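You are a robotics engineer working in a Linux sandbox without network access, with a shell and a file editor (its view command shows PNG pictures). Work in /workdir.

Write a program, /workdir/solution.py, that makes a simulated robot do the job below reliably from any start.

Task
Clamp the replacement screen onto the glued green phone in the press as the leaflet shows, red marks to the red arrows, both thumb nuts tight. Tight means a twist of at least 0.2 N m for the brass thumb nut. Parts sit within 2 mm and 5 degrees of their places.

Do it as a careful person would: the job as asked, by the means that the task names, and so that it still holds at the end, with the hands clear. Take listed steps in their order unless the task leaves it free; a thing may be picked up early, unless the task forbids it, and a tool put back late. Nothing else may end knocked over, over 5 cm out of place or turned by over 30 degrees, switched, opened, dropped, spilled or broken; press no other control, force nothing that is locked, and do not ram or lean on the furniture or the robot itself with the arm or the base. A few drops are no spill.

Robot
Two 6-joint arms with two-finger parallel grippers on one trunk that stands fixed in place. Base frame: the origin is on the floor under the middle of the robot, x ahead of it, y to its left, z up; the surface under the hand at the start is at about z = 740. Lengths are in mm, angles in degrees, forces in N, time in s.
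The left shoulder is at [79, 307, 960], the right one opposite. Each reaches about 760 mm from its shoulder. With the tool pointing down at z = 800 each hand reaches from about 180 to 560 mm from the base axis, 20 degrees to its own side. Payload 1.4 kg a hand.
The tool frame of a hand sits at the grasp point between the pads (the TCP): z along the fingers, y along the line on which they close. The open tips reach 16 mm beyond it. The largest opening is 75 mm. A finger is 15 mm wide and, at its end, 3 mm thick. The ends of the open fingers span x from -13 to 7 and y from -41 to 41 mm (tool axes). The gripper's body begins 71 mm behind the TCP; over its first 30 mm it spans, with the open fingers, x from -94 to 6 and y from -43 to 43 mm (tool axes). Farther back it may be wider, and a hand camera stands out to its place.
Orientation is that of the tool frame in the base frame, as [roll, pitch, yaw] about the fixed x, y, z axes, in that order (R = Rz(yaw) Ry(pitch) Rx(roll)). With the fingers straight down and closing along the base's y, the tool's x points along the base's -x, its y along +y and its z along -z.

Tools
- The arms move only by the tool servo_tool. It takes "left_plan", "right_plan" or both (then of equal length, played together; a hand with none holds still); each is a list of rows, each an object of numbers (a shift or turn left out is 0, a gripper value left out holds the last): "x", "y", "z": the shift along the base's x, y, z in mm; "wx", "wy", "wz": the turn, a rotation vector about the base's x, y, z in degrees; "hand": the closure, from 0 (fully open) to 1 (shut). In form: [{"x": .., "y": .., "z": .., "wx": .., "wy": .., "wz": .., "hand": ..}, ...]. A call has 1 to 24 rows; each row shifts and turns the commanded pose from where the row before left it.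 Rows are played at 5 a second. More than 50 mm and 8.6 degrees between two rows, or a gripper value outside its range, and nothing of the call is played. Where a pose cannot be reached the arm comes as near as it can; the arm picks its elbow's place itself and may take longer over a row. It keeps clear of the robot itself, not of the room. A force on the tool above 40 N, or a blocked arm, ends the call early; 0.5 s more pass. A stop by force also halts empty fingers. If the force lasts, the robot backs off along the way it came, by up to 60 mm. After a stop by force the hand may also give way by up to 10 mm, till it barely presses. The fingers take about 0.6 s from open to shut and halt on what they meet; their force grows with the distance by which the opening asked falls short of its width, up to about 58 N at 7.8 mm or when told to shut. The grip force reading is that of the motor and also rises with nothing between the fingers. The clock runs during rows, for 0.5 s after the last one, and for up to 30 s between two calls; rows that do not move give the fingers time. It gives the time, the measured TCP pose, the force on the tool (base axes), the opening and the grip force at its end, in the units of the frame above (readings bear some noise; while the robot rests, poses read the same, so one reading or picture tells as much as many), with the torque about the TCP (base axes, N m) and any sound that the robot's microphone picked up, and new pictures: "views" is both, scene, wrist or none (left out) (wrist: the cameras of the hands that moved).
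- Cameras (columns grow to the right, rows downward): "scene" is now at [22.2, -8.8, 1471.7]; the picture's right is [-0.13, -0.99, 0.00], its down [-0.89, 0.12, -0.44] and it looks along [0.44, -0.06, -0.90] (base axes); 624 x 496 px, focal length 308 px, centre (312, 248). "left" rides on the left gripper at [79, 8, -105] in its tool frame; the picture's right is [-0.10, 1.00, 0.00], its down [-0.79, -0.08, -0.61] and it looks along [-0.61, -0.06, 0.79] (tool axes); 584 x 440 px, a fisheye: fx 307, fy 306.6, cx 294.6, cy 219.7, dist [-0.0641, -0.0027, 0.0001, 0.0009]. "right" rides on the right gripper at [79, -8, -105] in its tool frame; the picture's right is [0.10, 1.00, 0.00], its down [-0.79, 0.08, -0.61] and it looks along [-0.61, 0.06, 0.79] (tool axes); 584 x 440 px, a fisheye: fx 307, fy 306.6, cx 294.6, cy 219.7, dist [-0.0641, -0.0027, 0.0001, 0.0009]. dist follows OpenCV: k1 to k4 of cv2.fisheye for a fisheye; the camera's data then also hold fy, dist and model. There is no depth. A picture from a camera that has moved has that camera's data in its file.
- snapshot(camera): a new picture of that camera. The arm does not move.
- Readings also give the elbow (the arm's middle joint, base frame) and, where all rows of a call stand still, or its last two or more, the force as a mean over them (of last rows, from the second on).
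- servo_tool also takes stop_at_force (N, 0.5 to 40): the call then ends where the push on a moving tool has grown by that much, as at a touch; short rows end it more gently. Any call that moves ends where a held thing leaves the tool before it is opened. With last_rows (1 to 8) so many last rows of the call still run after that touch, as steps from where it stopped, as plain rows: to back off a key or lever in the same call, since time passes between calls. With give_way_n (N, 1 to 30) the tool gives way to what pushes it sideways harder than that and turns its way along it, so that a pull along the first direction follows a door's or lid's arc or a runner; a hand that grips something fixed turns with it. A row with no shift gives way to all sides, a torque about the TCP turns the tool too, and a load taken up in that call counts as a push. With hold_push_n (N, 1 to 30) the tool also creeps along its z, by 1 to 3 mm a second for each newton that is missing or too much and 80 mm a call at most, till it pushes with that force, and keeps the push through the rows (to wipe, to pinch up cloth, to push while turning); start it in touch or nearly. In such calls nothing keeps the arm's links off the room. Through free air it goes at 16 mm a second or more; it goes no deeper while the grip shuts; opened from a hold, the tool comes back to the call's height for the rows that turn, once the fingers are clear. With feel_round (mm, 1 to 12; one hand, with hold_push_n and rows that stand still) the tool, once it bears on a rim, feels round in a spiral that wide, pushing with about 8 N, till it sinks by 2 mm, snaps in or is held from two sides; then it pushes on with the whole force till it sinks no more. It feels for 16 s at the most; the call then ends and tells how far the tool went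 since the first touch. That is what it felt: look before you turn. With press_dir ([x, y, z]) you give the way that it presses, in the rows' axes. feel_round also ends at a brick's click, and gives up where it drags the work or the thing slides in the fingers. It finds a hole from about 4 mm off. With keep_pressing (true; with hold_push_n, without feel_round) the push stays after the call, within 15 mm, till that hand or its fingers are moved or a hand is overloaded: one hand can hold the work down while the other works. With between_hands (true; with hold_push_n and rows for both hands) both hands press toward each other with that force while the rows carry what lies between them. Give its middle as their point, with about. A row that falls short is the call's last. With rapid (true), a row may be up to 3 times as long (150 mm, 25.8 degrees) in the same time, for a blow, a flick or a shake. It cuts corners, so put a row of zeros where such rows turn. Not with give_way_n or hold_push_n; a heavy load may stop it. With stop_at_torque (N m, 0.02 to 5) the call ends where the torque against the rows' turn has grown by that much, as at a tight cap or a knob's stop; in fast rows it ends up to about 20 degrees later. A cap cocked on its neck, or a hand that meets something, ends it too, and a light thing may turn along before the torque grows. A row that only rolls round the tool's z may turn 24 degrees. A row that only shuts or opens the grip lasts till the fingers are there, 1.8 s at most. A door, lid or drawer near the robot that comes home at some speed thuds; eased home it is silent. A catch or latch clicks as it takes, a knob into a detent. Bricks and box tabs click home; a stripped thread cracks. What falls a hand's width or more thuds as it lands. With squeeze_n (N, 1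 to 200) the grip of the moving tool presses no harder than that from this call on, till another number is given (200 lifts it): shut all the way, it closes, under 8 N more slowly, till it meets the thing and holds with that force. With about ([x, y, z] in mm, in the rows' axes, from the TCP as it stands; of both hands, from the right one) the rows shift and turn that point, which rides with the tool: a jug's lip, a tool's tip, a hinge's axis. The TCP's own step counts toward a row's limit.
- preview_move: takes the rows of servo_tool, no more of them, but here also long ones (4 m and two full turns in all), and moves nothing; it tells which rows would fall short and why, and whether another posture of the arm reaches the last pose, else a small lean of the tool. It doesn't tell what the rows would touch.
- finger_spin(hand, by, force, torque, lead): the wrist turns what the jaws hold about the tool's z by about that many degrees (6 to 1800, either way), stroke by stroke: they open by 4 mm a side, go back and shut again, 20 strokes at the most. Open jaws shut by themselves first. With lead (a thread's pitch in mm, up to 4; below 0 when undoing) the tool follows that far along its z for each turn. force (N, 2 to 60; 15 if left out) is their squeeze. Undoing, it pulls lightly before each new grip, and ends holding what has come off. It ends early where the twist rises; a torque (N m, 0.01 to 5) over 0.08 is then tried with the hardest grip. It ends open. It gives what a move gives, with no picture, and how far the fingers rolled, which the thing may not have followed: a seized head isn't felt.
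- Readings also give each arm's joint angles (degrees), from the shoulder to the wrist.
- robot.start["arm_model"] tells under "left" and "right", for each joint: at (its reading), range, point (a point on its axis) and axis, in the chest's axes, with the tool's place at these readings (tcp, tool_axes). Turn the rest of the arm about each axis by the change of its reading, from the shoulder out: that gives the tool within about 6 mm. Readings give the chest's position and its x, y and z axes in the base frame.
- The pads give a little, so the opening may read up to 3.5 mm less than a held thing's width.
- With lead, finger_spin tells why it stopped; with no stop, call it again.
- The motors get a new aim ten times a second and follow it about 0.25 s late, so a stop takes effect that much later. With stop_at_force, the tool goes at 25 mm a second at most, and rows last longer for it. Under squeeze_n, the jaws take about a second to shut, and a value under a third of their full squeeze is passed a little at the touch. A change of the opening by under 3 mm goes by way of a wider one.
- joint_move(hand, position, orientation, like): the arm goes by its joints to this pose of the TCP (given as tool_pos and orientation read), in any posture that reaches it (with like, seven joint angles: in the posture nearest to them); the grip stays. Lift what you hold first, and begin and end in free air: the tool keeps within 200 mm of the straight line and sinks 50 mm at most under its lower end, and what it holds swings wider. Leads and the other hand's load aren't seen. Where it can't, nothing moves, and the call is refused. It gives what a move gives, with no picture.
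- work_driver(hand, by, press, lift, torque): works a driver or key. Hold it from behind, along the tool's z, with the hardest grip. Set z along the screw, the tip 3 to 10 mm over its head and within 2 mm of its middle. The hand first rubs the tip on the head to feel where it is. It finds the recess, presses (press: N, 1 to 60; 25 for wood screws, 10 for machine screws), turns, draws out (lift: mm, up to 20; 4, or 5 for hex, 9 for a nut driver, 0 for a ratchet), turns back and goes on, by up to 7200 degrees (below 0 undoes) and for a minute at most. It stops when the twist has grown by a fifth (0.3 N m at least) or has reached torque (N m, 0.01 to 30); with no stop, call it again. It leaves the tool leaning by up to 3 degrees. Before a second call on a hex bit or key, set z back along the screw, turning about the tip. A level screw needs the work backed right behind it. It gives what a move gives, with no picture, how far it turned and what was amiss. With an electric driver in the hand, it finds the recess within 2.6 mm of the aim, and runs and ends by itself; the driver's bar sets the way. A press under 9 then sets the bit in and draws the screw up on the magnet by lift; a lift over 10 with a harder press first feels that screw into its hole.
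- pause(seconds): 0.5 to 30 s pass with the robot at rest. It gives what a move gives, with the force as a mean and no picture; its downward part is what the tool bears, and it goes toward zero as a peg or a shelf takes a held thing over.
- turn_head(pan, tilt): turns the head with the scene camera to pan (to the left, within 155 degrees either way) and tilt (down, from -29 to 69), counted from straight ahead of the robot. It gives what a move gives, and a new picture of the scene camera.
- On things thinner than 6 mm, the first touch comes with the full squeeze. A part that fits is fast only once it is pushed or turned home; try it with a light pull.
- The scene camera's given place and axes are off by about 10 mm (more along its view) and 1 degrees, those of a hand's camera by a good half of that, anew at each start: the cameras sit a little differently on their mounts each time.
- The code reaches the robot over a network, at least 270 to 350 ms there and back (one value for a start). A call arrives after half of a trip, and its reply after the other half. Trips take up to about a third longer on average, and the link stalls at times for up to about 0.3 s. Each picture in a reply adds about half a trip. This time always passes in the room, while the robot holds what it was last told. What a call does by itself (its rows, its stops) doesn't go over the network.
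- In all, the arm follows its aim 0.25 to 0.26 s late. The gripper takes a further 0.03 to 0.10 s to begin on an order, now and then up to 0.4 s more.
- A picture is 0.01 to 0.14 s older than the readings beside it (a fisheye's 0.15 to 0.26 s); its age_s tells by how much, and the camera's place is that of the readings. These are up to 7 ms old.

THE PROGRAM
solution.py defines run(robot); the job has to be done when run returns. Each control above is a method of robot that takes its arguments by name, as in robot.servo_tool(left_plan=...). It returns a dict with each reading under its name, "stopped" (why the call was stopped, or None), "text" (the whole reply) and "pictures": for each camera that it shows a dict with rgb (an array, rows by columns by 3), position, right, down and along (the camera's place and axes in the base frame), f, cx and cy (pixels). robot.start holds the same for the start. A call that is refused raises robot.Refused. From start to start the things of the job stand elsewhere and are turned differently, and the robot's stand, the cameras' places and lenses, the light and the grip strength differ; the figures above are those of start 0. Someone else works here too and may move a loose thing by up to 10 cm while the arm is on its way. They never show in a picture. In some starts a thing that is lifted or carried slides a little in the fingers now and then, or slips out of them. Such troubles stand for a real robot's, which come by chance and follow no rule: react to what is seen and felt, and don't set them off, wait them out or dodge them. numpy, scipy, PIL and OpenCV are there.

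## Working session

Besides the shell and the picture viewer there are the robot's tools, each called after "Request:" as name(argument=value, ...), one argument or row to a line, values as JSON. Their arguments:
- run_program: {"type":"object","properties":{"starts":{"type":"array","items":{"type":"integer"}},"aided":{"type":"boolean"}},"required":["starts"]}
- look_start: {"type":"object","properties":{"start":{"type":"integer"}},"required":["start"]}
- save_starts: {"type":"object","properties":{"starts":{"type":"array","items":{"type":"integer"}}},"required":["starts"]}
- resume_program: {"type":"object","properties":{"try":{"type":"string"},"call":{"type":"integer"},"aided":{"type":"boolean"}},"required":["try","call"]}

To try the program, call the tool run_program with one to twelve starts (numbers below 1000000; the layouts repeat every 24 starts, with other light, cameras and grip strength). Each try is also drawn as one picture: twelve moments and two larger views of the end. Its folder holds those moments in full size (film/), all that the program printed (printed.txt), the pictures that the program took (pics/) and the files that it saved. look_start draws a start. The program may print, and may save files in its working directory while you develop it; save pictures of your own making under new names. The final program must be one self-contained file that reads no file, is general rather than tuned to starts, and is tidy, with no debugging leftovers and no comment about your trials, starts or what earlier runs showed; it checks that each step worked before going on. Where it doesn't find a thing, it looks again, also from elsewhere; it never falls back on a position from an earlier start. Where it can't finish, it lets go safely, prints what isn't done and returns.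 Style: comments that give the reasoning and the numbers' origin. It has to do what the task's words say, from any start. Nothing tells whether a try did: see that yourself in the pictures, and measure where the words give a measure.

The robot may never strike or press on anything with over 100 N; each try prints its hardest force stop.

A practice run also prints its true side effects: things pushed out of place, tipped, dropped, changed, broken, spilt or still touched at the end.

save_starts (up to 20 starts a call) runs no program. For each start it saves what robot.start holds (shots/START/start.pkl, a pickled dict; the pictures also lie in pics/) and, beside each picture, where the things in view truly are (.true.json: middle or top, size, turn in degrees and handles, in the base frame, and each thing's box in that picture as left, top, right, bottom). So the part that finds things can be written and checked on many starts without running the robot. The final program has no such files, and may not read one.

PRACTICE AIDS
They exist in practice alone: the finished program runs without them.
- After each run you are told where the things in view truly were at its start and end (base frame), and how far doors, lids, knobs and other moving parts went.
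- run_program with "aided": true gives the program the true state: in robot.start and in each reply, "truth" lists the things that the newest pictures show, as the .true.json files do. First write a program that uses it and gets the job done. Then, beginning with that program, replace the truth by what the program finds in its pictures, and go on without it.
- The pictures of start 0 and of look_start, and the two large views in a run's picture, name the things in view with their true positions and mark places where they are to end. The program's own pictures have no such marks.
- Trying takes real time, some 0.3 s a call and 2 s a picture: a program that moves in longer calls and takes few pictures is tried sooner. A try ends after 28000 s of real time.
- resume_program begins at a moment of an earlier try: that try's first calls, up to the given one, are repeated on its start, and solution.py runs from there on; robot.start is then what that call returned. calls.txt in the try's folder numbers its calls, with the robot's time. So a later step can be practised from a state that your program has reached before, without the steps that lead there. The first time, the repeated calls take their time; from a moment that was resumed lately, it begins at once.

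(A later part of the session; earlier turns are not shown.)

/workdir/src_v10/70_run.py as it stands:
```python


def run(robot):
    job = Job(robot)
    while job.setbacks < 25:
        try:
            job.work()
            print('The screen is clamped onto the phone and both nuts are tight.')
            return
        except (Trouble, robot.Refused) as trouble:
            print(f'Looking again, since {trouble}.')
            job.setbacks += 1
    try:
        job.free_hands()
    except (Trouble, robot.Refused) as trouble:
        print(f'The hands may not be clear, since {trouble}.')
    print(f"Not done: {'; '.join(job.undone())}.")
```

```bash
cd /workdir && cat src/50_job.py
```

```text
# ---------------------------------------------------------------- finding and handling things

# Per part: the board it waits on and how far up that board (mm); its top over the press's when in
# place; how far it slides down brackets or studs; how far the fingertips reach down its side; the
# height over its place at which it is let go, which keeps the fingertips off the part below
# and nearly 4 mm over the glue; the squeeze (N).
Part = namedtuple('Part', 'board row top guide depth gap squeeze')
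PARTS = {PHONE: Part(GREY_BOARD, -46, 7, 4, 5.5, .5, 30),
         SCREEN: Part(GREY_BOARD, 50, 7.5, 0, 5.5, 8.7, 20),
         PAD: Part(BLACK_BOARD, -4, 13, 0, 4.6, 1, 20),
         PLATE: Part(BLACK_BOARD, 84, PLATE_TOP, STUD_TOP - 13, 6.3, 6, 40)}
NUT_DEPTH = NUT_HEAD - 1                # of the fingertips, down a nut's knurled head
NUT_SLIDE = 9.0                         # of a nut down its stud, before the thread takes
NUT_LEAD = 1.0                          # of the M6 thread, per turn
FREE = (10, 10, 10, 4, 4, 4)            # how far (mm, degrees) a fit may stray when nothing is known,
LYING = (10, 10, .3, .4, .4, 4)         # when the thing's plane is known,
LOOSE_NUT = (10, 10, 1.5, .4, .4, 4)    # for a nut far from where the arm has learned its posture,
UPRIGHT = (10, 10, .1, .1, .1, .1)      # for a stud,
GRIPPED = (6, .15, 6, 3, 8, 3)          # and when it sits between the pads


class Bench(Body):
    """Knows where things are, and picks them up and sets them down."""

    def __init__(self, robot):
        super().__init__(robot)
        self.places = {}                # the last known pose of the press, the boards and the parts
        self.nuts = []                  # the poses of the nuts that lie loose
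        self.stack = {}                 # the parts in the press, with their poses in its frame
        self.on_stud = {}               # per arm whose stud has its nut: the degrees that it has been turned
        self.homes = {}                 # where the press or a board stood, from `origin`, before it was drawn near
        self.fumbled = 0                # how many nuts have been taken up and not set down as planned
        self.doubted = []               # places where a nut has been looked for in vain
        self.misses = 0                 # how often in a row the fingers have failed to get hold
        self.setbacks = 0               # after each, first looks are taken from another place

    # Where the robot stands among these places: each survey shifts them all by the scene camera's error.
    origin = property(lambda self: (self.left.anchor + self.right.anchor) / 2)

    def park(self, *arms):
        """Beside the boards, where the scene camera sees past the arms."""
        for arm in arms:
            spot = arm.anchor @ shift(250, 470 * arm.side, 880)
            arm.rise().go(pinch(spot, 0, arm.bearing(spot))).wait()

    def make_room(self, arm):
        """Parks the other arm, and starts both from fresh aims."""
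        self.park(self.other(arm))
        self.play()
        self.retake_aims()

    def stud(self, arm):
        """The top of the stud on an arm's side."""
        studs = [self.places[PRESS] @ shift(x, 0, STUD_TOP) for x in (-STUD_X, STUD_X)]
        return shift(*max(studs, key=lambda stud: stud[1, 3] * arm.side)[:3, 3])

    def nut_top(self, arm):
        """How far the nut on an arm's stud stands over that stud."""
        return max(-NUT_SLIDE - self.on_stud[arm] / 360 * NUT_LEAD, PLATE_TOP - STUD_TOP) + NUT_HEIGHT

    def other(self, arm):
        return self.left if arm is self.right else self.right

    def arm_for(self, place):
        return min(self.arms, key=lambda arm: apart(arm.foot, place))

    def ground(self, place):
        """The height of the table, or of what covers it there."""
        tops = [(shape, self.places[shape]) for shape in (GREY_BOARD, BLACK_BOARD, PRESS)]
        tops += [(shape, self.places[PRESS] @ seat) for shape, seat in self.stack.items()]
        return max([top[2, 3] for shape, top in tops if outside(hull_of(shape.at(top)), place) < 4], default=TABLE)

    def by_press(self, place):
        """Whether a part that lies there may touch the press: the longest is 175 mm long."""
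        return outside(hull_of(PRESS.at(self.places[PRESS])), place) < 90

    def survey(self):
        """Finds all that lies loose with the scene camera, from other head poses if need be."""
        for pan, tilt in np.roll([(0, 58), (-12, 54), (12, 62)], -self.setbacks, 0).tolist():
            picture = Picture(self.take(self.robot.turn_head(pan=pan, tilt=tilt))['pictures']['scene'])
            missing = self.find_things(picture)
            if not missing:
                return
        raise Trouble(f'the {missing.name} is nowhere to be seen')

    def find_things(self, picture):
        """Notes the places of the things in a scene picture; gives the first that isn't there."""
        camera = picture.camera

        def find(shape, middle, height, reach, least):
            plane = inv(camera) @ shift(*middle[:2, 3], height)
            pattern = self.press_seen_from(camera, True) if shape is PRESS else shape
            rough = [picture.search(pattern, plane, reach, (yaw - 5, yaw, yaw + 5), 2.5) for yaw in range(0, 360, 15)]
            fine = [picture.search(pattern, seen, (8, 8), range(-3, 4), 1.5, (.97, .985, 1, 1.015, 1.03))
                    for _, seen in sorted(rough, key=lambda hit: hit[0])[-6:]]
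            score, seen = max(fine, key=lambda hit: hit[0])
            seen[:3, 3] *= (height - camera[2, 3]) / (camera[2, :3] @ seen[:3, 3])
            where = level(camera @ seen, height)
            if shape not in (PRESS, PHONE, SCREEN) and where[1, 0] > 0:     # both ends are alike
                where = where @ turn('z', 180)
            if shape is PRESS and self.stack and where[:2, 0] @ middle[:2, 0] < 0:      # its arrows may be hidden
                where = where @ turn('z', 180)
            if score > least:
                self.places[shape] = where
            return score > least

        # The searches span what the arms can reach, round a point 500 mm ahead of the robot.
        reach = (160, 160) if self.stack else (280, 400)
        if not find(PRESS, self.places.get(PRESS, shift(500)), PRESS_TOP, reach, .25):
            return PRESS
        loose = [shape for shape in PARTS if shape not in self.stack]
        for shape in loose:
            # A part that is needed later may lie hidden under one that has slipped out of the fingers.
            if not find(shape, shift(500), RIB_TOP + shape.height, (280, 600), .25):
                if shape is loose[0] or shape not in self.places:
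                    return shape
        for shape in (PHONE, PAD):
            board = PARTS[shape].board
            if not find(board, self.places.get(board, self.places[shape]), BOARD_TOP, (130, 130), .4):
                return board
        covers = [shape.at(inv(camera) @ self.places[shape]) for shape in loose]
        covers += [NUT.at(inv(camera) @ over(self.stud(arm), self.nut_top(arm))) for arm in self.on_stud]
        nuts = []
        for score, seen in picture.nut_spots(inv(camera) @ shift(500, 0, TABLE + 13), (320, 600), covers):
            # It lies on the highest thing in its line of sight.
            tops = np.array([PRESS_TOP + PLATE_TOP, PRESS_TOP, BOARD_TOP, TABLE]) + NUT_HEIGHT
            places = [shift(*on_plane(shift(z=top - 2), camera, camera @ seen), top) for top in tops]
            nut = next(nut for nut in places if self.ground(nut) > nut[2, 3] - NUT_HEIGHT - 2)
            # A hand reaches about 700 mm from its arm's foot, and this camera errs by up to 60 out there.
            away = apart(self.arm_for(nut).foot, nut)
            doubts = (away > 700) + sum(apart(nut, place) < 30 for place in self.doubted)
            if away < 760 and abs(nut[1, 3]) < 580:
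                nuts.append((score * .7 ** doubts, nut))
        self.nuts = [nut for _, nut in sorted(nuts, key=lambda hit: -hit[0])[:2 - len(self.on_stud)]]
        return NUT if len(self.nuts) + len(self.on_stud) < 2 else None

    def vantage(self, arm, tool):
        """The pose for a first look at a thing, varied with each setback."""
        varied = tool @ shift(*[(0, 0, 0), (10, 20, -10), (10, -20, -10), (20, 0, -25)][self.setbacks % 4])
        return aloft(varied if arm.reaches(varied, margin=10) else tool)

    def look(self, arm):
        """Plays what is queued and takes the hand's picture, once the arm has come to rest."""
        if arm.rows:
            arm.wait()
        self.play()
        return self.picture(arm.name)

    def see(self, arm, picture, shape, guess, reach=6, stray=FREE, covers=()):
        """Fits a thing that lies within `reach` mm of the guess in a hand's picture."""
        covers = arm.covers() + [carry(inv(arm.camera), cloud) for cloud in covers]
        expected, wide, metal = inv(arm.camera) @ guess, reach > 10, shape in (NUT, NUT_TOP, STUD)
        yaws = (0,) if metal else np.arange(-12, 13, 3) if wide else (-3, -1.5, 0, 1.5, 3)
        pattern = nut_silhouette(np.eye(4), inv(expected)[:3, 3]) if shape is NUT else shape

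        def search(*scales):
            return picture.search(pattern, expected, (reach, reach), yaws, 1.5 if wide else .8, scales, covers)[1]

        def fits(starts, passes):
            spread = np.diag(np.square(stray))
            return [picture.fit(shape, start, expected if stray is GRIPPED else start, spread, covers, reaches)
                    for start in starts for reaches in passes]

        def best(starts, passes):
            return max(fits(starts, passes), key=lambda fit: fit.hits)

        starts = [search(1)]
        if wide and stray is FREE:      # it may lie higher, lower or aslant
            starts += [search(.92, .96), search(1.04, 1.08, 1.14)]
            starts += [starts[0] @ turn(axis, by) for axis in 'xy' for by in (-12, 12)]
        fit = best(starts, [(5, 4, 3, 2, 2)] + [(10, 7, 5, 4, 3, 2, 2)] * wide)
        if wide and stray is FREE and shape in PARTS and fit.share < .9 and self.by_press(guess):
            steep = best(self.propped_up(arm, picture, shape, guess), [(7, 5, 4, 3, 2, 2)])
            starts = [steep.seen @ shift(y=y) @ turn('x', roll) for y in (0, -2, 2) for roll in (0, -6, 6)]
            steep = best(starts, [(3, 2, 2)])
            fit = steep if steep.hits > 1.05 * fit.hits else fit
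        if shape in (PAD, PLATE):       # the two edges of the near wall look alike, and may have been mixed up
            fit = max(fits([fit.seen @ shift(x) for x in (0, -2, 2)], [(2, 2, 2)]), key=lambda fit: fit.share)
        self.note(arm, picture, shape, guess, fit, 0)  #DEV
        if fit.share < (.4 if metal or PLATE in self.stack else .55) or fit.hits < min(.15 * len(shape.points), 20):
            raise Trouble(f'the {shape.name} is not where it was expected')
        return fit

    def propped_up(self, arm, picture, shape, guess):
        """The likeliest poses, in the camera's frame, of a part that leans on a stud or on the press."""
        hits = []
        for pitch, roll in itertools.product(range(-40, 41, 20), range(-60, 61, 20)):
            lie = level(guess, 0) @ turn('y', pitch) @ turn('x', roll)
            plane = inv(arm.camera) @ over(lie, TABLE - shape.at(lie)[:, 2].min())
            if inv(plane)[2, 3] > 20:       # else its face is turned away
                hits.append(picture.search(shape, plane, (55, 55), range(-36, 37, 6), 2.5, (1, 1.08), arm.covers()))
        return [seen for _, seen in sorted(hits, key=lambda hit: hit[0])[-8:]]

    def press_seen_from(self, camera, with_plate):
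        """The press, less the edges that the parts in it hide. The plate hides most, so it stands in for them."""
        if not self.stack:
            return PRESS
        eye = (inv(self.places[PRESS]) @ camera)[:3, 3]
        areas = [hull_of(shadow(shape.at(seat), eye)) for shape, seat in self.stack.items()]
        samples = PRESS.samples[[all(outside(area, shift(*spot)) > 1.2 for area in areas)
                                 for spot in shadow(PRESS.points, eye)]]
        if with_plate and PLATE in self.stack:
            samples = np.r_[samples, np.c_[carry(self.stack[PLATE], PLATE.points), PLATE.samples[:, 3:]]]
        return Shape(PRESS.name, PRESS.rim, PRESS.height, samples)

    def see_press(self, arm, picture, reach=6, with_plate=True):
        """Gives the press's pose. An arm's own idea of a place is off by up to 15 mm, so it is tied to it."""
        press = self.places[PRESS]
        covers = [arm.load.at(arm.tool @ arm.held)] if arm.load else []
        covers += [NUT.at(over(self.stud(side), self.nut_top(side))) for side in self.on_stud if reach <= 10]
        fit = self.see(arm, picture, self.press_seen_from(arm.camera, with_plate), press, reach, covers=covers)
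        if reach <= 10 or PLATE not in self.stack:
            arm.learn(PRESS, fit, PRESS_TOP)
        seen = arm.camera @ fit.seen
        arm.anchor = shift(*-on_plane(shift(*press[:3, 3]), arm.camera, seen)) @ arm.anchor
        self.places[PRESS] = flat(*press[:3, 3], yaw_of(seen))
        return self.see_press(arm, picture) if reach > 10 and self.stack else arm.camera @ fit.seen

    def see_part(self, arm, picture, shape, guess, reach):
        """The pose of a loose part. One that lies flat on its ribs also tells the arm its posture."""
        fit = self.see(arm, picture, shape, guess, reach)
        where = arm.camera @ fit.seen
        if abs(where[2, 3] - shape.height - RIB_TOP) < 4 and tilt_of(where) < 3 and self.ground(where) == BOARD_TOP:
            arm.learn(shape, fit, RIB_TOP + shape.height)
            return level(arm.camera @ fit.seen)
        return level(where) if tilt_of(where) < 2 else where

    def see_board(self, board):
        """The scene camera leaves a board's place unsure by 2 cm, so a hand goes over its front to look."""
        arm, front = self.arm_for(self.places[board]), shift(*carry(self.places[board], (0, -40, 0)))
        self.park(self.other(arm))
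        arm.open_to(45).travel(self.vantage(arm, pinch(front, 0, arm.bearing(front), self.tilt_for(arm, front) + 3)))
        fit = self.see(arm, self.look(arm), board, self.places[board], 35, LYING)
        self.places[board] = level(arm.camera @ fit.seen, BOARD_TOP)
        return self.places[board]

    def see_nut(self, arm, picture, guess, reach, shape=NUT):
        guess = flat(*guess[:3, 3], direction(arm.camera, guess))
        fit = self.see(arm, picture, shape, guess, reach, LOOSE_NUT if shape is NUT else LYING)
        return shift(*(arm.camera @ fit.seen)[:3, 3])

    def see_load(self, arm, picture, reach=6):
        """Measures how the held thing sits in the fingers."""
        guess = arm.tool @ shift(y=-arm.held[1, 3]) @ arm.held
        # A nut is too small to show its distance.
        shape, stray = (NUT_TOP, LYING) if arm.load is NUT else (arm.load, GRIPPED)
        arm.held = arm.mount @ self.see(arm, picture, shape, guess, reach, stray).seen

    def grasp(self, arm, tool, shape, where, squeeze):
        """Closes the fingers on a thing, from just above it, and lifts it."""
        opening = arm.opening
        self.misses += 1
        for _ in range(6):
            blocked = not self.settle(arm.go(tool, .15).wait(), tool, 2, .9, 12)
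            if blocked:     # a finger that has landed on something beside it may slide off as it closes in
                self.settle(arm.open_to(shape.width + 2, 3), tool, 2, .9, 3)
            self.shut(squeeze, arm)
            width = arm.opening
            print('shut', shape.name, arm.opening, (inv(where) @ arm.tips)[:3, 3], 'blocked' * blocked)  #DEV
            if arm.grips(shape.width):
                self.misses = 0
                arm.load, arm.held, arm.taken_at = shape, inv(arm.tool) @ where, arm.tool
                arm.rise()
                return
            if blocked or shape is not SCREEN or self.ground(where) <= PRESS_TOP:
                break
            # On the phone the thin screen is easily passed over, or the wider phone is caught instead.
            tool = over(tool, (arm.tool - tool)[2, 3] + np.sign(width - shape.width))
            if apart(self.see_part(arm, self.look(arm.open_to(opening, 3)), shape, where, 10), where) > 5:
                break       # one finger has swept it aside
        if arm.opening < 2:     # opened down there, the fingers would drag what they rest on
            arm.rise()
        raise Trouble(f'the fingers shut to {width:.0f} mm, not on the {shape.name}')

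    def poke(self, arm, *places):
        """Sets the shut fingertips at one place, for a push to another. Gives the tool's pose there."""
        start, end = (pinch(place, 0, arm.bearing(place), self.tilt_for(arm, *places)) for place in places)
        self.settle(arm.open_to(0).travel(start).wait(), start, 3, 1.5)
        return end

    def let_go(self, arm):
        arm.slacken().open_to(arm.opening + 25, 3).rise()
        arm.load = None

    def depth_on(self, shape, where, lean):
        """How far the middle between the fingertips goes down a part, so that a raised finger too gets hold."""
        depth = PARTS[shape].depth
        if self.ground(where) > PRESS_TOP:      # they have to stay over the phone, which is wider than these
            depth = {SCREEN: 2.7, PAD: 3.5}.get(shape, depth)
        return depth + max(0, shape.width / 2 * abs(np.tan(np.radians(lean))) - .7)

    def grip_on(self, arm, shape, where, tilt):
        """A tool pose across a part's middle, camera to the arm's own side; None if out of reach."""
        options = itertools.product((0, 3, -3, 6, -6, 9, -9, 12, -12), (0, 1.5, -1.5, 3, -3))
        for twist, lean in sorted(options, key=lambda option: abs(option[0]) + 3 * abs(option[1])):
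            tool = pinch(where, self.depth_on(shape, where, lean), 90 - 90 * arm.side + twist, tilt, lean)
            if arm.reaches(tool):
                return tool

    def reach_out(self, arm, depth, *places):
        """The least outward tilt with which a hand gets to all these places."""
        for tilt in range(0, 52, 3):
            if arm.reaches(*[pinch(place, depth, arm.bearing(place), tilt) for place in places], margin=10 - tilt / 12):
                return tilt
        return np.inf

    def tilt_for(self, arm, *places):
        tilt = self.reach_out(arm, NUT_DEPTH, *places)
        if tilt == np.inf:
            self.doubted += places
            raise Trouble(f'what lies at {places[0][:2, 3].round()} is out of reach')
        return tilt

    def room_round(self, nut):
        """How far (mm) from its place a nut may be looked for without the other one being taken for it."""
        return min([45] + [max(apart(nut, other) / 2, 15) for other in self.nuts if apart(nut, other) > 1])

    def find_nut(self, arm, nut, tilt=0, twists=(0, 45, -45, 90, -90)):
        """Brings the open hand over a loose nut, turned by the first of these angles that leaves room
        for the fingers and tilted by at least that much. Gives the nut's pose, so turned, and the tilt."""
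        def crowding(twist):
            fingers = [nut @ turn('z', arm.bearing(nut) + twist) @ shift(y=aside) for aside in (-26, 26)]
            return (not arm.reaches(pinch(nut, NUT_DEPTH, arm.bearing(nut) + twist, tilt)),
                    max(nut[2, 3] - NUT_HEAD, *map(self.ground, fingers)))

        where, twist = nut, min(twists, key=crowding)
        self.doubted.append(nut)
        arm.open_to(45)
        for above, reach in ((60, self.room_round(nut)), (18, 8)):
            tilt = max(tilt, self.tilt_for(arm, where))
            tool = over(pinch(where, NUT_DEPTH, arm.bearing(where) + twist, tilt), above)
            arm.travel(self.vantage(arm, tool)) if reach > 10 else arm.go(tool, .5)
            where = self.see_nut(arm, self.look(arm), level(where, nut[2, 3]), reach)
        self.doubted.pop()
        return where @ turn('z', arm.bearing(where) + twist), tilt

    def pick_nut(self, arm, nut, tilt, depth=NUT_DEPTH):
        """Lifts a loose nut, with the hand tilted as it will have to be where the nut is going."""
        where, tilt = self.find_nut(arm, nut, tilt)
        self.fumbled += 1
        # Tilted fingers touch with their near corner, which has to come abreast of the nut's middle.
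        self.grasp(arm, pinch(where @ shift(5 * np.sin(np.radians(tilt))), depth, 0, tilt), NUT, where, 50)
        self.nuts = [other for other in self.nuts if other is not nut]

    def set_down(self, arm, tool):
        """Lays the held thing on the table, a board or its ribs."""
        self.settle(arm.travel(over(tool, 12)).go(over(tool, .5), .1).wait(), over(tool, .5), 3, 1.5, 3)
        self.let_go(arm)
        self.play()

    def shelve_nut(self, nut):
        """Moves a nut to the free front of a board, well away from the press. Gives its new pose."""
        boards = [self.places[board] for board in [BLACK_BOARD] + [GREY_BOARD] * (SCREEN in self.stack)]
        board = min(boards, key=lambda board: apart(self.arm_for(board).foot, nut))
        arm, others = self.arm_for(board), [other for other in self.nuts if other is not nut]
        spots = [shift(*carry(board, (x, -78, NUT_HEIGHT))) for x in (-65, 0, 65)]
        spot = max(spots, key=lambda spot: (all(apart(spot, other) > 50 for other in others),
                                            apart(spot, self.places[PRESS])))
        if apart(nut, spot) < 15:
            return nut
        self.make_room(arm)
        # This deep the fingers also get hold of the head of a nut that lies hub up.
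        self.pick_nut(arm, nut, self.tilt_for(arm, spot), NUT_HEIGHT - 4 if self.fumbled else NUT_DEPTH)
        self.set_down(arm, self.holding_nut_at(arm, spot))
        self.fumbled -= 1
        self.nuts.append(spot)
        return spot

    def holding_nut_at(self, arm, place):
        """The tool pose that brings the held nut to a place and points away from the arm's foot."""
        return place @ turn('z', arm.bearing(place) - yaw_of(inv(arm.held)) - 180) @ inv(arm.held)

    def clear_way(self, *clouds):
        """Takes the loose nuts out of the area that these point clouds span."""
        for nut in list(self.nuts):
            if self.ground(nut) == TABLE and outside(hull_of(*clouds), nut) < NUT_RADIUS + 12:
                self.shelve_nut(nut)

    def drag(self, arms, move, opening=45):
        """Shifts what these hands grip or push, and leaves it with that opening. Gives the shift that was made."""
        starts, way = {arm: arm.tool for arm in arms}, move[:2, 3]
        asked = made = np.zeros(2)
        # A hand that trails far, or has to push with twice what the loaded press takes, has met something.
        while (way - made) @ way > 3 * np.linalg.norm(way) and np.linalg.norm(asked - made) < 55:
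            asked = asked + (way - made) * min(.6, 9 / np.linalg.norm(way - made))
            for arm in arms:
                aim = arm.solve(shift(*asked) @ starts[arm])[0]
                aim[3:5] += (arm.aim - arm.joints)[3:5]     # the wrist yields by 5 mm a newton, which is made up for
                arm.aim_at(np.clip(aim, -JOINT_LIMITS, JOINT_LIMITS), 1)
            self.play()
            made = np.mean([(arm.tool - starts[arm])[:2, 3] for arm in arms], 0)
            print('drag', way, asked, made, [arm.force for arm in arms], [round((arm.tool - starts[arm])[2, 3]) for arm in arms])  #DEV
            if max(np.linalg.norm(arm.force[:2]) for arm in arms) > 22:
                break
        for arm in arms:        # unloaded first, or the hands would jump when they open
            arm.slacken().wait()
        self.play()
        made = np.mean([(arm.tool - starts[arm])[:2, 3] for arm in arms], 0)
        for arm in arms:
            arm.slacken().open_to(opening, 3).rise()
        self.play()
        return shift(*made)
```

```bash
cd /workdir && sed -n 1,340p src/60_steps.py
```

```text
# ---------------------------------------------------------------- the job

# The twist (N m) that a nut must resist beyond the arm's own friction: twice the 0.2 that is asked,
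# since that friction scatters by up to 0.1. The hardest grip holds up to about 0.8.
TIGHT = .42
NEAREST = 370       # the least x of the press's middle, which keeps all of it on the table


class Job(Bench):
    def __init__(self, robot):
        super().__init__(robot)
        self.friction = {arm: [] for arm in self.arms}      # the twists read while the nuts ran free
        self.tuned = self.clamped = False

    def work(self):
        """Does whatever is still to do, from a fresh look at the bench."""
        self.free_hands()
        self.orient()
        for shape in PARTS:
            if shape not in self.stack:
                self.lay(shape)
        for arm in (self.right, self.left):
            if arm not in self.on_stud:
                self.put_nut_on(arm)
        if not self.clamped:
            self.clamp()
        self.tidy_up()

    def undone(self):
        steps = [f'the {shape.name} is not in the press' for shape in PARTS if shape not in self.stack]
        steps += [f'the {arm.name} stud has no nut' for arm in self.arms if arm not in self.on_stud]
        return steps + ['the press or a board is not back in its place' if self.clamped else 'the nuts are not tight']

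    def free_hands(self):
        """What is still held goes back to where it was taken from."""
        self.play()
        for arm in self.arms:
            if arm.load and arm.grips(arm.load.width):
                self.set_down(arm, arm.taken_at)
            elif arm.load or arm.opening < 70:
                self.let_go(arm)
        self.park(*self.arms)
        self.play()

    def orient(self):
        """Finds the things, and tunes both hands' cameras on their fingers and on the press."""
        self.survey()
        if not self.tuned:
            for arm in self.arms:
                pictures = Picture(self.robot.start['pictures'][arm.name]), self.picture(arm.name)
                arm.mount = inv(max(map(arm.find_mount, pictures), key=lambda fit: fit.hits).seen)
            self.tuned = True
        for arm in self.arms:
            arm.open_to(75).travel(self.vantage(arm, shift(y=35 * arm.side) @ self.on_stud_pose(arm, -55)))
        for arm in self.arms:
            self.see_press(arm, self.look(arm), 85)

    # -------- the press is drawn to where both arms can work on it, and pushed back at the end

    def on_stud_pose(self, arm, depth, *others):
        """The tool pose on an arm's stud, tilted enough to reach it and these other places."""
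        stud = self.stud(arm)
        tilt = self.reach_out(arm, depth, stud, *others) + 3
        if tilt == np.inf:
            raise Trouble('the press stands out of reach')
        # Upright hands stay parallel, since their bodies would meet beyond the studs.
        return pinch(stud, depth, arm.bearing(stud) * min(1, tilt / 30), tilt)

    def slide_press(self, goal):
        """Both hands take the press by its studs, or by the nuts on them."""
        move = shift(*(goal - self.places[PRESS])[:2, 3])
        top = max([PARTS[shape].top for shape in self.stack], default=0)

        def tool(arm):
            depth = NUT_DEPTH - self.nut_top(arm) if arm in self.on_stud else min(20, STUD_TOP - top - 3)
            return self.on_stud_pose(arm, depth, move @ self.stud(arm))

        self.park(*self.arms)
        self.play()
        for arm in self.arms:
            arm.open_to(50).travel(aloft(tool(arm)))
        tools = {}
        for arm in self.arms:       # each hand goes by its own view of the press
            self.see_press(arm, self.look(arm), 30)
            tools[arm] = tool(arm)
        self.homes.setdefault(PRESS, inv(self.origin) @ self.places[PRESS])
        for arm in self.arms:
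            arm.travel(tools[arm]).wait()
        for arm in self.arms:
            self.settle(arm, tools[arm], 2, 2)
        self.shut(200 if self.stack else 35, *self.arms)
        print('studs', [arm.opening for arm in self.arms])  #DEV
        if not all(arm.grips(NUT.width if arm in self.on_stud else 6) for arm in self.arms):
            raise Trouble('a hand has missed its stud')
        self.places[PRESS] = self.drag(self.arms, move) @ self.places[PRESS]
        for arm in self.arms:
            self.see_press(arm, self.look(arm), 15)
        if apart(self.places[PRESS], goal) > 15:
            raise Trouble('the press has not come along')

    def tidy_up(self):
        """What was drawn near goes back, to within 2 or 3 cm of where it stood."""
        for shape, home in reversed(self.homes.items()):
            way = (self.origin @ home - (self.places[PRESS] if shape is PRESS else self.see_board(shape)))[:2, 3]
            print('away', shape.name, way)  #DEV
            if np.linalg.norm(way) > 28:
                move = shift(*way * (1 - 15 / np.linalg.norm(way)))
                self.slide_press(move @ self.places[PRESS]) if shape is PRESS else self.slide_board(shape, move)
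        self.park(*self.arms)
        self.play()

    def work_tilt(self, press, margin):
        """The least tilt with which both hands lay parts into a press that stands there, if they
        also reach straight down onto their nuts; else None."""
        studs = {arm: shift(*(press @ inv(self.places[PRESS]) @ self.stud(arm))[:3, 3]) for arm in self.arms}
        if all(arm.reaches(pinch(stud, 0, arm.bearing(stud)), margin=margin) for arm, stud in studs.items()):
            for tilt in (8, 12, 16, 20):
                if all(arm.reaches(pinch(press, 0, 90 - 90 * arm.side, tilt), margin=margin) for arm in self.arms):
                    return tilt

    def draw_press_near(self):
        """Unless both hands can work on the press, slides it to the nearest free spot where they can."""
        press = self.places[PRESS]
        if (self.work_tilt(press, 0 if self.stack else 8) or 99) <= 16:
            return
        boards = [hull_of(board.at(self.places[board]), board.at(self.pull_for(shape) @ self.places[board]))
                  for shape, board in ((SCREEN, GREY_BOARD), (PLATE, BLACK_BOARD))]
        # The table is known to go on as far as the nearest thing on it.
        nearest = min([board[:, 0, 0].min() for board in boards] + [nut[0, 3] for nut in self.nuts])
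        options = []
        for x, y in itertools.product(np.arange(max(nearest + 15, NEAREST), 500, 10), range(-100, 101, 10)):
            spot = flat(x, y, PRESS_TOP, yaw_of(self.homes.get(PRESS, press)))
            tilt = self.work_tilt(spot, 12)
            if tilt:
                way = hull_of(PRESS.at(press), *[PRESS.at(shift(y=aside) @ spot) for aside in (-15, 15)])
                overlap = sum(cv2.intersectConvexConvex(way, board)[0] for board in boards)
                options.append((apart(press, spot) + 6 * tilt + overlap / 5, spot))
        if not options:
            raise Trouble('there is no room for the press within reach')
        spot = min(options, key=lambda option: option[0])[1]
        self.clear_way(PRESS.at(press), PRESS.at(spot))
        self.slide_press(spot)

    # -------- the parts

    def pull_for(self, shape, tilt=12):
        """The shift toward its arm that brings a loose part within reach."""
        where = self.places[shape]
        arm = self.arm_for(self.places[PARTS[shape].board])
        if shape not in self.stack:
            way = (arm.foot - where)[:2, 3] / apart(arm.foot, where)
            for length in range(0, 150, 5):
                if self.grip_on(arm, shape, shift(*way * length) @ where, tilt) is not None:
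                    return shift(*way * (length + 15 if length else 0))
        return np.eye(4)

    def slide_board(self, board, move):
        """Shifts a board by a rib of its front row, which is free by then."""
        arm = self.arm_for(self.places[board])
        where = self.see_board(board)
        self.homes.setdefault(board, inv(self.origin) @ where)
        row = min(part.row for part in PARTS.values() if part.board is board)
        ribs = [flat(x, row, RIB_TOP - BOARD_TOP, 90) for x in (-RIB_X, RIB_X)]
        rib = min(ribs, key=lambda rib: apart(where @ rib, arm.foot))
        tilt = self.tilt_for(arm, *[shift(*(place @ rib)[:3, 3]) for place in (where, move @ where)]) + 3
        tool = pinch(where @ rib, 6.5, 0, tilt)
        self.settle(arm.open_to(30).travel(over(tool, 12)).go(tool, .15).wait(), tool, 3, 1)
        self.shut(45, arm)
        print('rib', arm.opening)  #DEV
        if not arm.grips(RIB_WIDTH):
            raise Trouble(f'the fingers have missed the rib of the {board.name}')
        move, area = self.drag([arm], move), hull_of(board.at(where))
        self.places = {shape: move @ place if outside(area, place) < 0 else place
                       for shape, place in self.places.items()}
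        self.nuts = [move @ nut if nut[2, 3] > TABLE + NUT_HEIGHT and outside(area, nut) < 20 else nut
                     for nut in self.nuts]

    def ribs_of(self, shape):
        """The pose of a part that waits on its ribs."""
        return self.places[PARTS[shape].board] @ shift(0, PARTS[shape].row, RIB_TOP - BOARD_TOP + shape.height)

    def crowding(self, shape, where):
        """By how many mm the ground under the fingers is too high for a grip across a part at this place."""
        fingers = [where @ shift(x, side * (shape.width / 2 + aside))
                   for x in (-10, 10) for aside in (4, 11) for side in (-1, 1)]
        return max(0, *[self.ground(finger) - finger[2, 3] + min(shape.height - 2, 2) for finger in fingers])

    def pick_part(self, arm, shape, grip, freed=False):
        """grip: gives the tool pose for a part's pose, or None. Tells whether there was one."""
        where = self.places[shape]
        arm.open_to(75)
        for above, reach in ((60, 45), (50, 20), (14, 10), (0, 0)):
            tool = grip(where)
            if tool is None:
                return False
            if above and (reach != 20 or tilt_of(where) > 15):      # what lies aslant gets a look square on
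                arm.travel(self.vantage(arm, over(tool, above))) if reach > 20 else arm.go(over(tool, above), .5)
                self.places[shape] = where = self.see_part(arm, self.look(arm), shape, where, reach)
        if not freed and self.make_way(shape, where, tool):
            self.make_room(arm)
            return self.pick_part(arm, shape, grip, True)
        fallen = self.ground(where) < PRESS_TOP and (tilt_of(where) > 3 or where[2, 3] < RIB_TOP + shape.height - 3)
        if self.misses % 4 == 3 and self.ground(where) < PRESS_TOP:
            self.shove_part(arm, shape)
            raise Trouble(f'the {shape.name} had to be pushed clear')
        if fallen or self.misses % 4:       # there may be no room beside it for wide open fingers
            self.settle(arm.open_to(shape.width + 7).go(over(tool, 14)).wait(), over(tool, 14), 1, 2)
        self.grasp(arm, tool, shape, where, PARTS[shape].squeeze)
        return True

    def make_way(self, shape, where, tool):
        """Tells whether the press left no room for a finger beside a fallen part; if so, it has been slid away."""
        press, along = self.places[PRESS], carry(inv(where) @ tool, FINGERTIP)[0]
        if any(outside(hull_of(shape.at(where)), self.stud(arm)) < 10 for arm in self.arms):
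            return False        # the studs are needed as handles
        for side in (-1, 1):
            finger = where @ shift(along, side * (shape.width / 2 + 10))
            goal = shift(*level(where)[:2, 1] * side * 35) @ press
            if self.ground(where) < PRESS_TOP <= self.ground(finger) and goal[0, 3] > NEAREST:
                self.clear_way(PRESS.at(press), PRESS.at(goal))
                self.slide_press(goal)
                return True
        return False

    def shove_part(self, arm, shape):
        """Pushes a part lengthwise, the way that is free, so that an end comes clear of what lies against its side."""
        where, end = self.places[shape], shape.length / 2

        def hindrance(way):
            return (max(self.ground(where @ shift(way * x)) for x in (-end - 16, end + 45)),
                    -apart(where @ shift(way), self.places[PRESS]))

        way = min((-1, 1), key=hindrance)
        self.misses += 1
        places = [shift(*carry(where, (way * (x - end), 0, -min(shape.height, 6)))) for x in (-16, 35)]
        self.drag([arm], shift(*(self.poke(arm, *places) - arm.tool)[:2, 3]), 0)

    def put_back(self, arm, shape):
        """Takes a part that has strayed with whatever grip is in reach, and lays it on its ribs again."""
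        self.see_board(PARTS[shape].board)
        spots = [self.ribs_of(shape) @ turn('z', by) for by in (0, 15, -15, 30, -30)]
        spots = [spot for spot in spots if self.grip_on(arm, shape, spot, 12) is not None] or spots
        options = itertools.product((0, 180), (0, 6, -6, 12, -12), range(-16, 41, 8), (0, 5, -5, 10, -10, 15, -15))
        options = sorted(options, key=lambda option: np.abs(np.subtract(option, (0, 0, 12, 0))) @ (.05, 1, .5, 3))
        ends = []

        def grip(where):
            favoured = (0, 45, -45)[self.misses % 3]
            along = min(range(-45, 46, 15),
                        key=lambda x: 20 * round(self.crowding(shape, where @ shift(x))) + abs(x - favoured))
            for end, twist, tilt, lean in options:
                depth = self.depth_on(shape, where, lean)
                hold = pinch(shift(along), depth, 90 - 90 * arm.side + end + twist, tilt, lean)
                if clears_table(where @ hold) and arm.reaches(where @ hold):
                    ends[:] = [spot @ hold for spot in spots if arm.reaches(spot @ hold)]
                    if ends:
                        return where @ hold

        if not self.pick_part(arm, shape, grip):
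            raise Trouble(f'the {shape.name} lies out of reach')
        self.set_down(arm, ends[0])
        self.places[shape] = level(ends[0] @ arm.held)
        if self.by_press(arm.taken_at):
            self.check_stack()

    def check_load(self, arm, picture):
        """Close over the phone the screen's dark rim is lost, so it is fitted only if its marks have moved."""
        if arm.load is SCREEN:
            marks = arm.mount @ self.see(arm, picture, SCREEN_MARKS, arm.tool @ arm.held, 6, LYING).seen
            if np.linalg.norm(carry(marks, (-54, 0, 0)) - carry(arm.held, (-54, 0, 0))) < .5:
                return
        self.see_load(arm, picture)

    def seat(self, shape):
        """A part's place in the press's frame. The screen goes where the phone has come to lie."""
        return level(self.stack[PHONE] if shape is SCREEN else np.eye(4), PARTS[shape].top)

    def place_part(self, arm, shape):
        """Lines the held part up by pictures of it and the press, lowers it and lets it go."""
        part, seat = PARTS[shape], self.seat(shape)

        def tool(above):
            return over(self.places[PRESS] @ seat @ inv(arm.held), above)

        def misfit(reach=6):
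            picture = self.look(arm)
            self.see_load(arm, picture, 12) if reach > 6 else self.check_load(arm, picture)
            return inv(self.see_press(arm, picture, reach) @ seat) @ arm.tool @ arm.held

        def on_arc(above):      # from here the shoulder alone lowers the part to where it is to enter
            return arm.true_tool(arm.lowered(arm.solve(tool(entry))[0], entry - above))

        def off(q):
            return to_step(inv(tool(0) @ arm.held) @ arm.true_tool(q) @ arm.held)

        def error(q):
            height = off(q)[2]
            x, y, _, *turns = off(q if shape is SCREEN else arm.lowered(q, height - entry))
            return np.array([x, y, height - hover, *turns]) / (play, play, 1.5, 1.3, 1, play)

        arm.travel(self.vantage(arm, shift(-40) @ tool(part.guide + 20)))       # aside, or the part hides the press
        misfit(30)
        tips = [FINGERTIP + (x, y, 0) for x in (-5.5, 5.5) for y in (-shape.width / 2, shape.width / 2)]
        gap = part.gap + max(0, -carry(inv(arm.held), tips)[:, 2].min() - part.depth)
        entry = part.guide or gap
        hover = entry if shape is SCREEN else entry + 4
        arm.travel(on_arc(hover + 8))
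        misfit()
        arm.note_droop()
        arm.go(on_arc(hover), .1)
        for attempt in range(45):
            play = .5 + .01 * attempt       # the brackets leave 0.5 mm, and their edges guide a little
            misfit()
            print('misfit', off(arm.joints), error(arm.joints), arm.force, arm.aim - arm.joints)  #DEV
            if self.nudge(arm, error):
                continue
            if shape is SCREEN:
                break
            # An aim 13 mm beyond a touch presses with about 4 N, enough to slip past an edge.
            arm.sink(off(arm.joints)[2] - entry + (13 if part.guide else 1))
            seen = misfit()
            print('lowered', to_step(seen), shape.at(seen)[:, 2].max(), arm.force)  #DEV
            if shape.at(seen)[:, 2].max() < entry - 1.5 if part.guide else apart(seen, np.eye(4)) < play + .4:
                if part.guide and seen[2, 3] > gap + 2:
                    self.settle(arm.go(tool(gap), .1).wait(), tool(gap), 3, 1.5)
                break
            arm.go(on_arc(hover + 3)).go(on_arc(hover), .05)
        else:
            raise Trouble(f'the {shape.name} could not be lined up')
        self.let_go(arm)

    def inspect(self, arm, shape):
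        """Whether a part sits within 2 mm and 5 degrees of its place; only then it counts as in the press."""
        picture, seat = self.look(arm), self.seat(shape)
        pattern, stray = (SCREEN_MARKS, LYING) if shape is SCREEN else (shape, FREE)
        self.stack[shape] = seat        # for this look only: it hides some of the press's edges
        try:
            press = self.see_press(arm, picture, 10, with_plate=False)
            fit = self.see(arm, picture, pattern, press @ seat, 8, stray)
        except Trouble:
```

```bash
cd /workdir && sed -n 341,700p src/60_steps.py; cat src/70_run.py
```

```text
            return False
        finally:
            del self.stack[shape]
        off = inv(press @ seat) @ arm.camera @ fit.seen
        print('RESULT', shape.name, to_step(off))  #DEV
        limit = 2 if PARTS[shape].guide else 1.7        # this look errs by 0.3 mm, which matters where nothing guides
        seated = apart(off, np.eye(4)) < limit and off[2, 3] < 2.5 and max(tilt_of(off), abs(yaw_of(off))) < 5
        if seated and fit.share > .7:       # the parts are equally wide, so the long edges alone prove nothing
            self.stack[shape] = seat @ level(off, 0)
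        return shape in self.stack

    def laying(self, shape):
        """The arm that lays a part, and its tilt. The other arm gets out of the way."""
        arm = self.arm_for(self.places[PARTS[shape].board])
        self.make_room(arm)
        tools = {tilt: pinch(self.places[PRESS], 0, 90 - 90 * arm.side, tilt) for tilt in (8, 12, 16)}
        return arm, min([tilt for tilt, tool in tools.items() if arm.reaches(tool, margin=8)], default=20)

    def is_seated(self, shape):
        arm, tilt = self.laying(shape)
        arm.open_to(75).travel(aloft(pinch(self.places[PRESS], 0, 90 - 90 * arm.side, tilt)))
        return self.inspect(arm, shape)

    def check_stack(self):
        """A part that has fallen, or the hand that went after it, may have knocked the topmost one aside."""
        for top in list(self.stack)[-1:]:
            if not self.is_seated(top):
                self.misses = 0
                raise Trouble(f'the {top.name} has been shifted')

    def lay(self, shape):
        """Brings a part from wherever it lies to its place in the press."""
        self.draw_press_near()
        board, press = PARTS[shape].board, self.places[PRESS]
        if apart(self.places[shape], press) < 45 and self.is_seated(shape):      # it may have slipped into place
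            return
        area = hull_of(shape.at(self.places[shape]))
        on_press, on_stack = (cv2.intersectConvexConvex(area, hull_of(under.at(press)))[0] for under in (PRESS, PHONE))
        if not on_stack and (self.misses and on_press or self.setbacks and shape is PLATE):
            self.check_stack()
        if on_press and self.stack:
            self.put_back(self.laying(shape)[0], shape)
        arm, tilt = self.laying(shape)

        def grip(where):
            free = apart(where, self.ribs_of(shape)) < 25 or self.crowding(shape, where) < 1
            if free and tilt_of(where) < 20 and not self.misses:
                tool = self.grip_on(arm, shape, where, tilt)
                return self.grip_on(arm, shape, where, max(tilt, 12)) if tool is None else tool

        for _ in range(4):
            if self.pick_part(arm, shape, grip):
                self.place_part(arm, shape)
                if not self.inspect(arm, shape):
                    raise Trouble(f'the {shape.name} has not settled in its place')
                return
            where, move = self.places[shape], self.pull_for(shape, max(tilt, 12))
            if apart(where, self.ribs_of(shape)) > 25 or tilt_of(where) > 3 or not move[:2, 3].any():
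                self.put_back(arm, shape)
            else:
                self.clear_way(board.at(self.places[board]), board.at(move @ self.places[board]))
                self.slide_board(board, move)
        raise Trouble(f'the {shape.name} lies out of reach')

    # -------- the nuts

    def tip_nut_over(self, nut):
        """Tells whether a nut stood on its rim; if so, the shut fingers have tipped it onto its hub."""
        arm = self.arm_for(nut)
        self.park(self.other(arm))
        arm.open_to(75).travel(self.vantage(arm, pinch(nut, -60, arm.bearing(nut), self.tilt_for(arm, nut))))
        picture, plane = self.look(arm), inv(arm.camera) @ nut

        def search(lie):
            pattern = nut_silhouette(lie, inv(plane)[:3, 3])
            return picture.search(pattern, plane, [self.room_round(nut)] * 2, (0,), 1, covers=arm.covers())

        on_rim = shift(-NUT_HEAD / 2, 0, NUT_RADIUS - NUT_HEIGHT) @ turn('y', -90)      # its hub points along x
        hits = [(*search(turn('z', yaw) @ on_rim), yaw) for yaw in range(0, 360, 10)]
        score, seen, yaw = max(hits, key=lambda hit: hit[0])
        print('rim', picture.n, score, search(np.eye(4))[0], yaw)  #DEV
        if score < max(search(np.eye(4))[0] + .1, .5):
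            return False
        end = self.poke(arm, *[shift(*carry(arm.camera @ seen @ turn('z', yaw), (x, 0, 5))) for x in (-24, 10)])
        arm.go(end, .08).rise()
        self.play()
        return True

    def hub_is_up(self, nut):
        """Mirroring brass hides the hub from the camera, so the fingers feel how wide the nut's top is."""
        arm = self.arm_for(nut)
        where, tilt = self.find_nut(arm, over(nut, NUT_HEAD - NUT_HEIGHT))
        for depth in np.arange(-5, 10, 2.5):       # from well above, as heights are some mm off
            tool = pinch(level(where, nut[2, 3]), depth, 0, tilt)
            self.settle(arm.go(tool, .15).wait(), tool, 2, 1)
            self.shut(15, arm)
            width = arm.opening
            print('felt', depth, width)  #DEV
            arm.open_to(45, 3)
            if width > HUB_RADIUS:
                return width < HUB_RADIUS + NUT_RADIUS
        raise Trouble('the fingers have missed a nut')

    def turn_nut_over(self, nut):
        """Rolls a nut onto its rim and, with a new grip, onto its hub. The hand can tilt by 47 degrees
        one way and 36 the other before it meets the board; the nut falls the rest of each quarter turn."""
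        arm = self.arm_for(nut)
        where, _ = self.find_nut(arm, over(nut, NUT_HEAD - NUT_HEIGHT), twists=(-90 * arm.side,))
        heights = NUT_HEAD / 2, NUT_RADIUS, NUT_HEIGHT - NUT_HEAD / 2       # of the head's middle, in turn

        def tool(height, tilt):     # the tool tilts about that middle
            return level(where, BOARD_TOP + height) @ turn('y', 47 - tilt) @ pinch(shift(3), 2.5, 0, 47)

        def roll(height, first, last):
            for tilt in np.linspace(first, last, 15):
                arm.go(tool(height, tilt))

        roll(22, 0, 47)
        for before, after in zip(heights, heights[1:]):
            self.settle(arm.go(tool(before, 47), .1).wait(), tool(before, 47), 2, 1)
            self.shut(50, arm)
            if not arm.grips(NUT.width):
                raise Trouble('the fingers have missed a nut')
            arm.go(tool(22, 47), .15)
            roll(22, 47, -36)
            self.settle(arm.go(tool(after + 2, -36), .08).wait(), tool(after + 2, -36), 4, 2.5, 1)
            print('rolled', arm.opening, arm.force)  #DEV
            arm.slacken().open_to(45, 3)
            # The fingers stay round a nut that stands on its rim, so that it can't roll off.
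            roll(after + 3, -36, 47 if after == NUT_RADIUS else 0)
        arm.rise()
        self.play()

    def right_nut(self, nut):
        """A nut that has fallen may lie any way up. Gives its pose, once it is known to be upright."""
        if self.tip_nut_over(nut):
            raise Trouble('a nut had to be tipped off its rim')
        if self.tilt_for(self.arm_for(nut), nut) > 9:
            nut = self.shelve_nut(nut)
        if self.hub_is_up(nut):
            self.turn_nut_over(self.shelve_nut(nut))
            raise Trouble('a nut had to be turned over')
        return nut

    def put_nut_on(self, side):
        """Sets a loose nut on the stud on one arm's side."""
        self.draw_press_near()
        stud = self.stud(side)

        def beyond(arm):        # feeling for the stud takes some reach to spare
            return shift(*carry(stud @ turn('z', arm.bearing(stud)), (10, 0, 0)))

        def easiest(nuts):
            ways = [(self.reach_out(arm, NUT_DEPTH, nut, beyond(arm)), arm, nut) for arm in self.arms for nut in nuts]
            return min(ways, key=lambda way: (way[0], way[1] is not side, apart(way[2], stud)))

        nut = easiest(self.nuts)[2]
        if self.fumbled:
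            nut = self.right_nut(nut)
        if easiest([nut])[0] > 25:
            nut = self.shelve_nut(nut)
        arm = easiest([nut])[1]
        self.park(self.other(arm))
        self.pick_nut(arm, nut, self.tilt_for(arm, nut, beyond(arm)))
        self.slip_nut_on(arm, side)
        picture = self.look(arm)
        self.see_press(arm, picture, 20)
        self.see_nut(arm, picture, over(self.stud(side), NUT_HEIGHT - NUT_SLIDE), 4, NUT_TOP)
        self.on_stud[side] = 0
        self.fumbled -= 1

    def see_stud(self, arm, picture, side):
        """Ties an arm to the place where it sees a stud stand out of the plate."""
        hole = over(self.stud(side), PLATE_TOP - STUD_TOP)
        edge = hole @ turn('z', direction(arm.camera, hole) - 90) @ shift(y=-4)
        seen = arm.camera @ self.see(arm, picture, STUD, edge @ turn('x', 90), 8, UPRIGHT).seen
        arm.anchor = shift(*-edge[:2, :2] @ on_plane(edge, arm.camera, seen)) @ arm.anchor

    def brass_hides_stud(self, arm, picture, side):
        """Whether all of a stud's upper end is behind a nut. In that mix brass gives over 55, steel nearly 0."""
        stud = self.stud(side) @ turn('z', direction(arm.camera, self.stud(side)))
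        spots = carry(inv(arm.camera) @ stud, [[(0, y, -z) for z in range(2, 8)] for y in range(-4, 5)])
        return mixed(picture.sample(picture.rgb, picture.pixels(spots)), BRASS).mean(1).min() > 30

    def slip_nut_on(self, arm, side):
        """One camera can't tell a higher nut from a farther one, so the last 3 mm are felt for."""
        def tool(above):
            return self.holding_nut_at(arm, over(self.stud(side), NUT_HEIGHT + above))

        def sunk():
            return (tool(0) - arm.tool)[2, 3]

        def rests_at(depth):        # what the nut rests on tells how high it sits in the fingers
            nut, top = arm.tool @ arm.held, PRESS_TOP + STUD_TOP + NUT_HEIGHT - depth
            arm.held = inv(arm.tool) @ pose((*on_plane(shift(z=top), arm.camera, nut), top), nut[:3, :3])

        def look():
            picture = self.look(arm)
            self.see_load(arm, picture, 8)
            return picture

        # Under a push the soft wrist lets the nut slide outward, so it is set on a little short.
        for aside, short in itertools.product((0, 0, 1, -1), (1.2, .5, 2.5)):
            arm.travel(tool(20))
            self.see_press(arm, look(), 25)
            arm.go(tool(14), .2)
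            self.see_stud(arm, look(), side)
            offset = carry(turn('z', arm.bearing(self.stud(side))), (-short, aside, 0))
            self.settle(arm, shift(*offset) @ tool(5), .6, 2)
            self.bear_down(arm)
            print('rest', sunk(), (arm.tool @ arm.held - self.stud(side))[:2, 3], arm.force)  #DEV
            if sunk() < 4:      # on the stud's tip
                rests_at(0)
            if sunk() < 6:
                self.bear_down(arm, feel_round=12)
            hidden = self.brass_hides_stud(arm, look(), side)
            # It also sinks if its hub slides down beside the stud, but then it is over 9 mm aside.
            beside = on_plane(over(self.stud(side), NUT_HEIGHT - NUT_SLIDE), arm.camera, arm.tool @ arm.held)
            print('hop', sunk(), beside, arm.force, hidden)  #DEV
            if 6 < sunk() < 13.5 and hidden and np.linalg.norm(beside) < 5.5:
                self.let_go(arm)
            elif sunk() > (12 if hidden else 8):        # on the plate
                rests_at(STUD_TOP - PLATE_TOP)
            arm.rise()
            self.play()
            self.retake_aims()
            if not arm.load:
                return
        raise Trouble('a nut would not go onto its stud')

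    def on_nut(self, arm, yaw):
        """The upright tool pose on the nut of an arm's stud, turned that far from the wrist's middle."""
        return pinch(self.stud(arm), NUT_DEPTH - self.nut_top(arm), arm.bearing(self.stud(arm)) + yaw)

    def go_to_nut(self, arm):
        """Brings the open hand round the nut on its stud, turned back for a stroke."""
        self.park(self.other(arm))
        self.play()
        nut = over(self.stud(arm), self.nut_top(arm))
        arm.open_to(45).travel(aloft(self.on_nut(arm, 90 - 25 * (self.setbacks % 3))))
        arm.anchor = shift(*(nut - self.see_nut(arm, self.look(arm), nut, 25, NUT_TOP))[:2, 3]) @ arm.anchor
        arm.travel(self.on_nut(arm, 90))

    def swing(self, arm, end, step):
        """Turns the tool about the stud. The wrist's roll axis is 44 mm off the fingers, so all joints move."""
        start = wrap(yaw_of(arm.true_tool(arm.goal)) - yaw_of(self.on_nut(arm, 0)))
        for yaw in np.linspace(start, end, int(abs(end - start) / step) + 2)[1:]:
            arm.go(self.on_nut(arm, yaw), 3)
        arm.wait()
        self.play(rapid=True)

    def grip_nut(self, arm, squeeze):
        self.swing(arm, 90, 23)
        self.settle(arm, self.on_nut(arm, 90), 2.5, 2.5, 3)
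        self.shut(squeeze, arm)
        if not arm.grips(NUT.width):
            raise Trouble('the fingers have missed a nut on its stud')

    def spin_nut(self, arm, turns):
        """Runs a free nut down, half a turn at a time, till it has made so many in all."""
        if self.on_stud[arm] < 360 * turns:
            self.go_to_nut(arm)
        while self.on_stud[arm] < 360 * turns:
            self.grip_nut(arm, 20)
            self.swing(arm, -90, 15.5)
            print('spin', arm.name, arm.torque[2], round((arm.aim - arm.joints)[5], 1), arm.force, arm.opening)  #DEV
            self.friction[arm].append(arm.torque[2])
            self.on_stud[arm] += 180
            arm.slacken().open_to(45, 2)

    def tighten_nut(self, arm, most):
        """Turns a nut on by so many degrees at most. Gives those it took to be tight, else infinity."""
        self.go_to_nut(arm)
        self.grip_nut(arm, 200)
        turned = twist = 0
        while turned < most and twist < TIGHT:
            # On the plate the twist grows by about 0.01 N m a degree.
            turned = min(most, turned + (6 if turned < 12 or twist > TIGHT / 2 else 12))
            self.swing(arm, 90 - turned, 7)
            twist = arm.torque[2] - np.median(self.friction[arm])
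            print(' %d:%.2f/%.1f' % (turned, twist, (arm.aim - arm.joints)[5]), end='')  #DEV
        self.on_stud[arm] += turned
        print(' turns %.2f' % (self.on_stud[arm] / 360), arm.name, arm.force, arm.opening)  #DEV
        arm.slacken().open_to(45, 2)
        return turned if twist >= TIGHT else np.inf

    def clamp(self):
        """The nuts meet the plate after about six turns. They come down by turns, in ever smaller
        steps: one that is far ahead tips the plate, and under such leverage the nuts creep loose."""
        self.draw_press_near()
        for arm, turns in ((self.left, 4.5), (self.right, 5), (self.left, 5.5), (self.right, 5.5)):
            self.spin_nut(arm, turns)
        took = {arm: np.inf for arm in self.arms}
        for arm in [self.right, self.left] * 10:
            if took[arm] == np.inf or took[self.other(arm)] < np.inf:       # a tight nut waits for the other
                took[arm] = self.tighten_nut(arm, max(90, 5.9 * 360 - self.on_stud[arm]))
            # Done only when both, after a while on their own, prove to be tight still.
            if max(took.values()) <= 24:        # the pads may slip by one flat of the knurl
                self.clamped = True
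                return
        raise Trouble('the nuts do not stay tight')


def run(robot):
    """Works till the job is done, or gives up with the hands clear after 25 setbacks."""
    job = Job(robot)
    while job.setbacks < 25:
        try:
            job.work()
            print('The screen is clamped onto the phone and both nuts are tight.')
            return
        except (Trouble, robot.Refused) as trouble:
            print(f'Looking again, since {trouble}.')
            job.setbacks += 1
    try:
        job.free_hands()
    except (Trouble, robot.Refused) as trouble:
        print(f'The hands may not be clear, since {trouble}.')
    print(f"Not done: {'; '.join(job.undone())}.")
```

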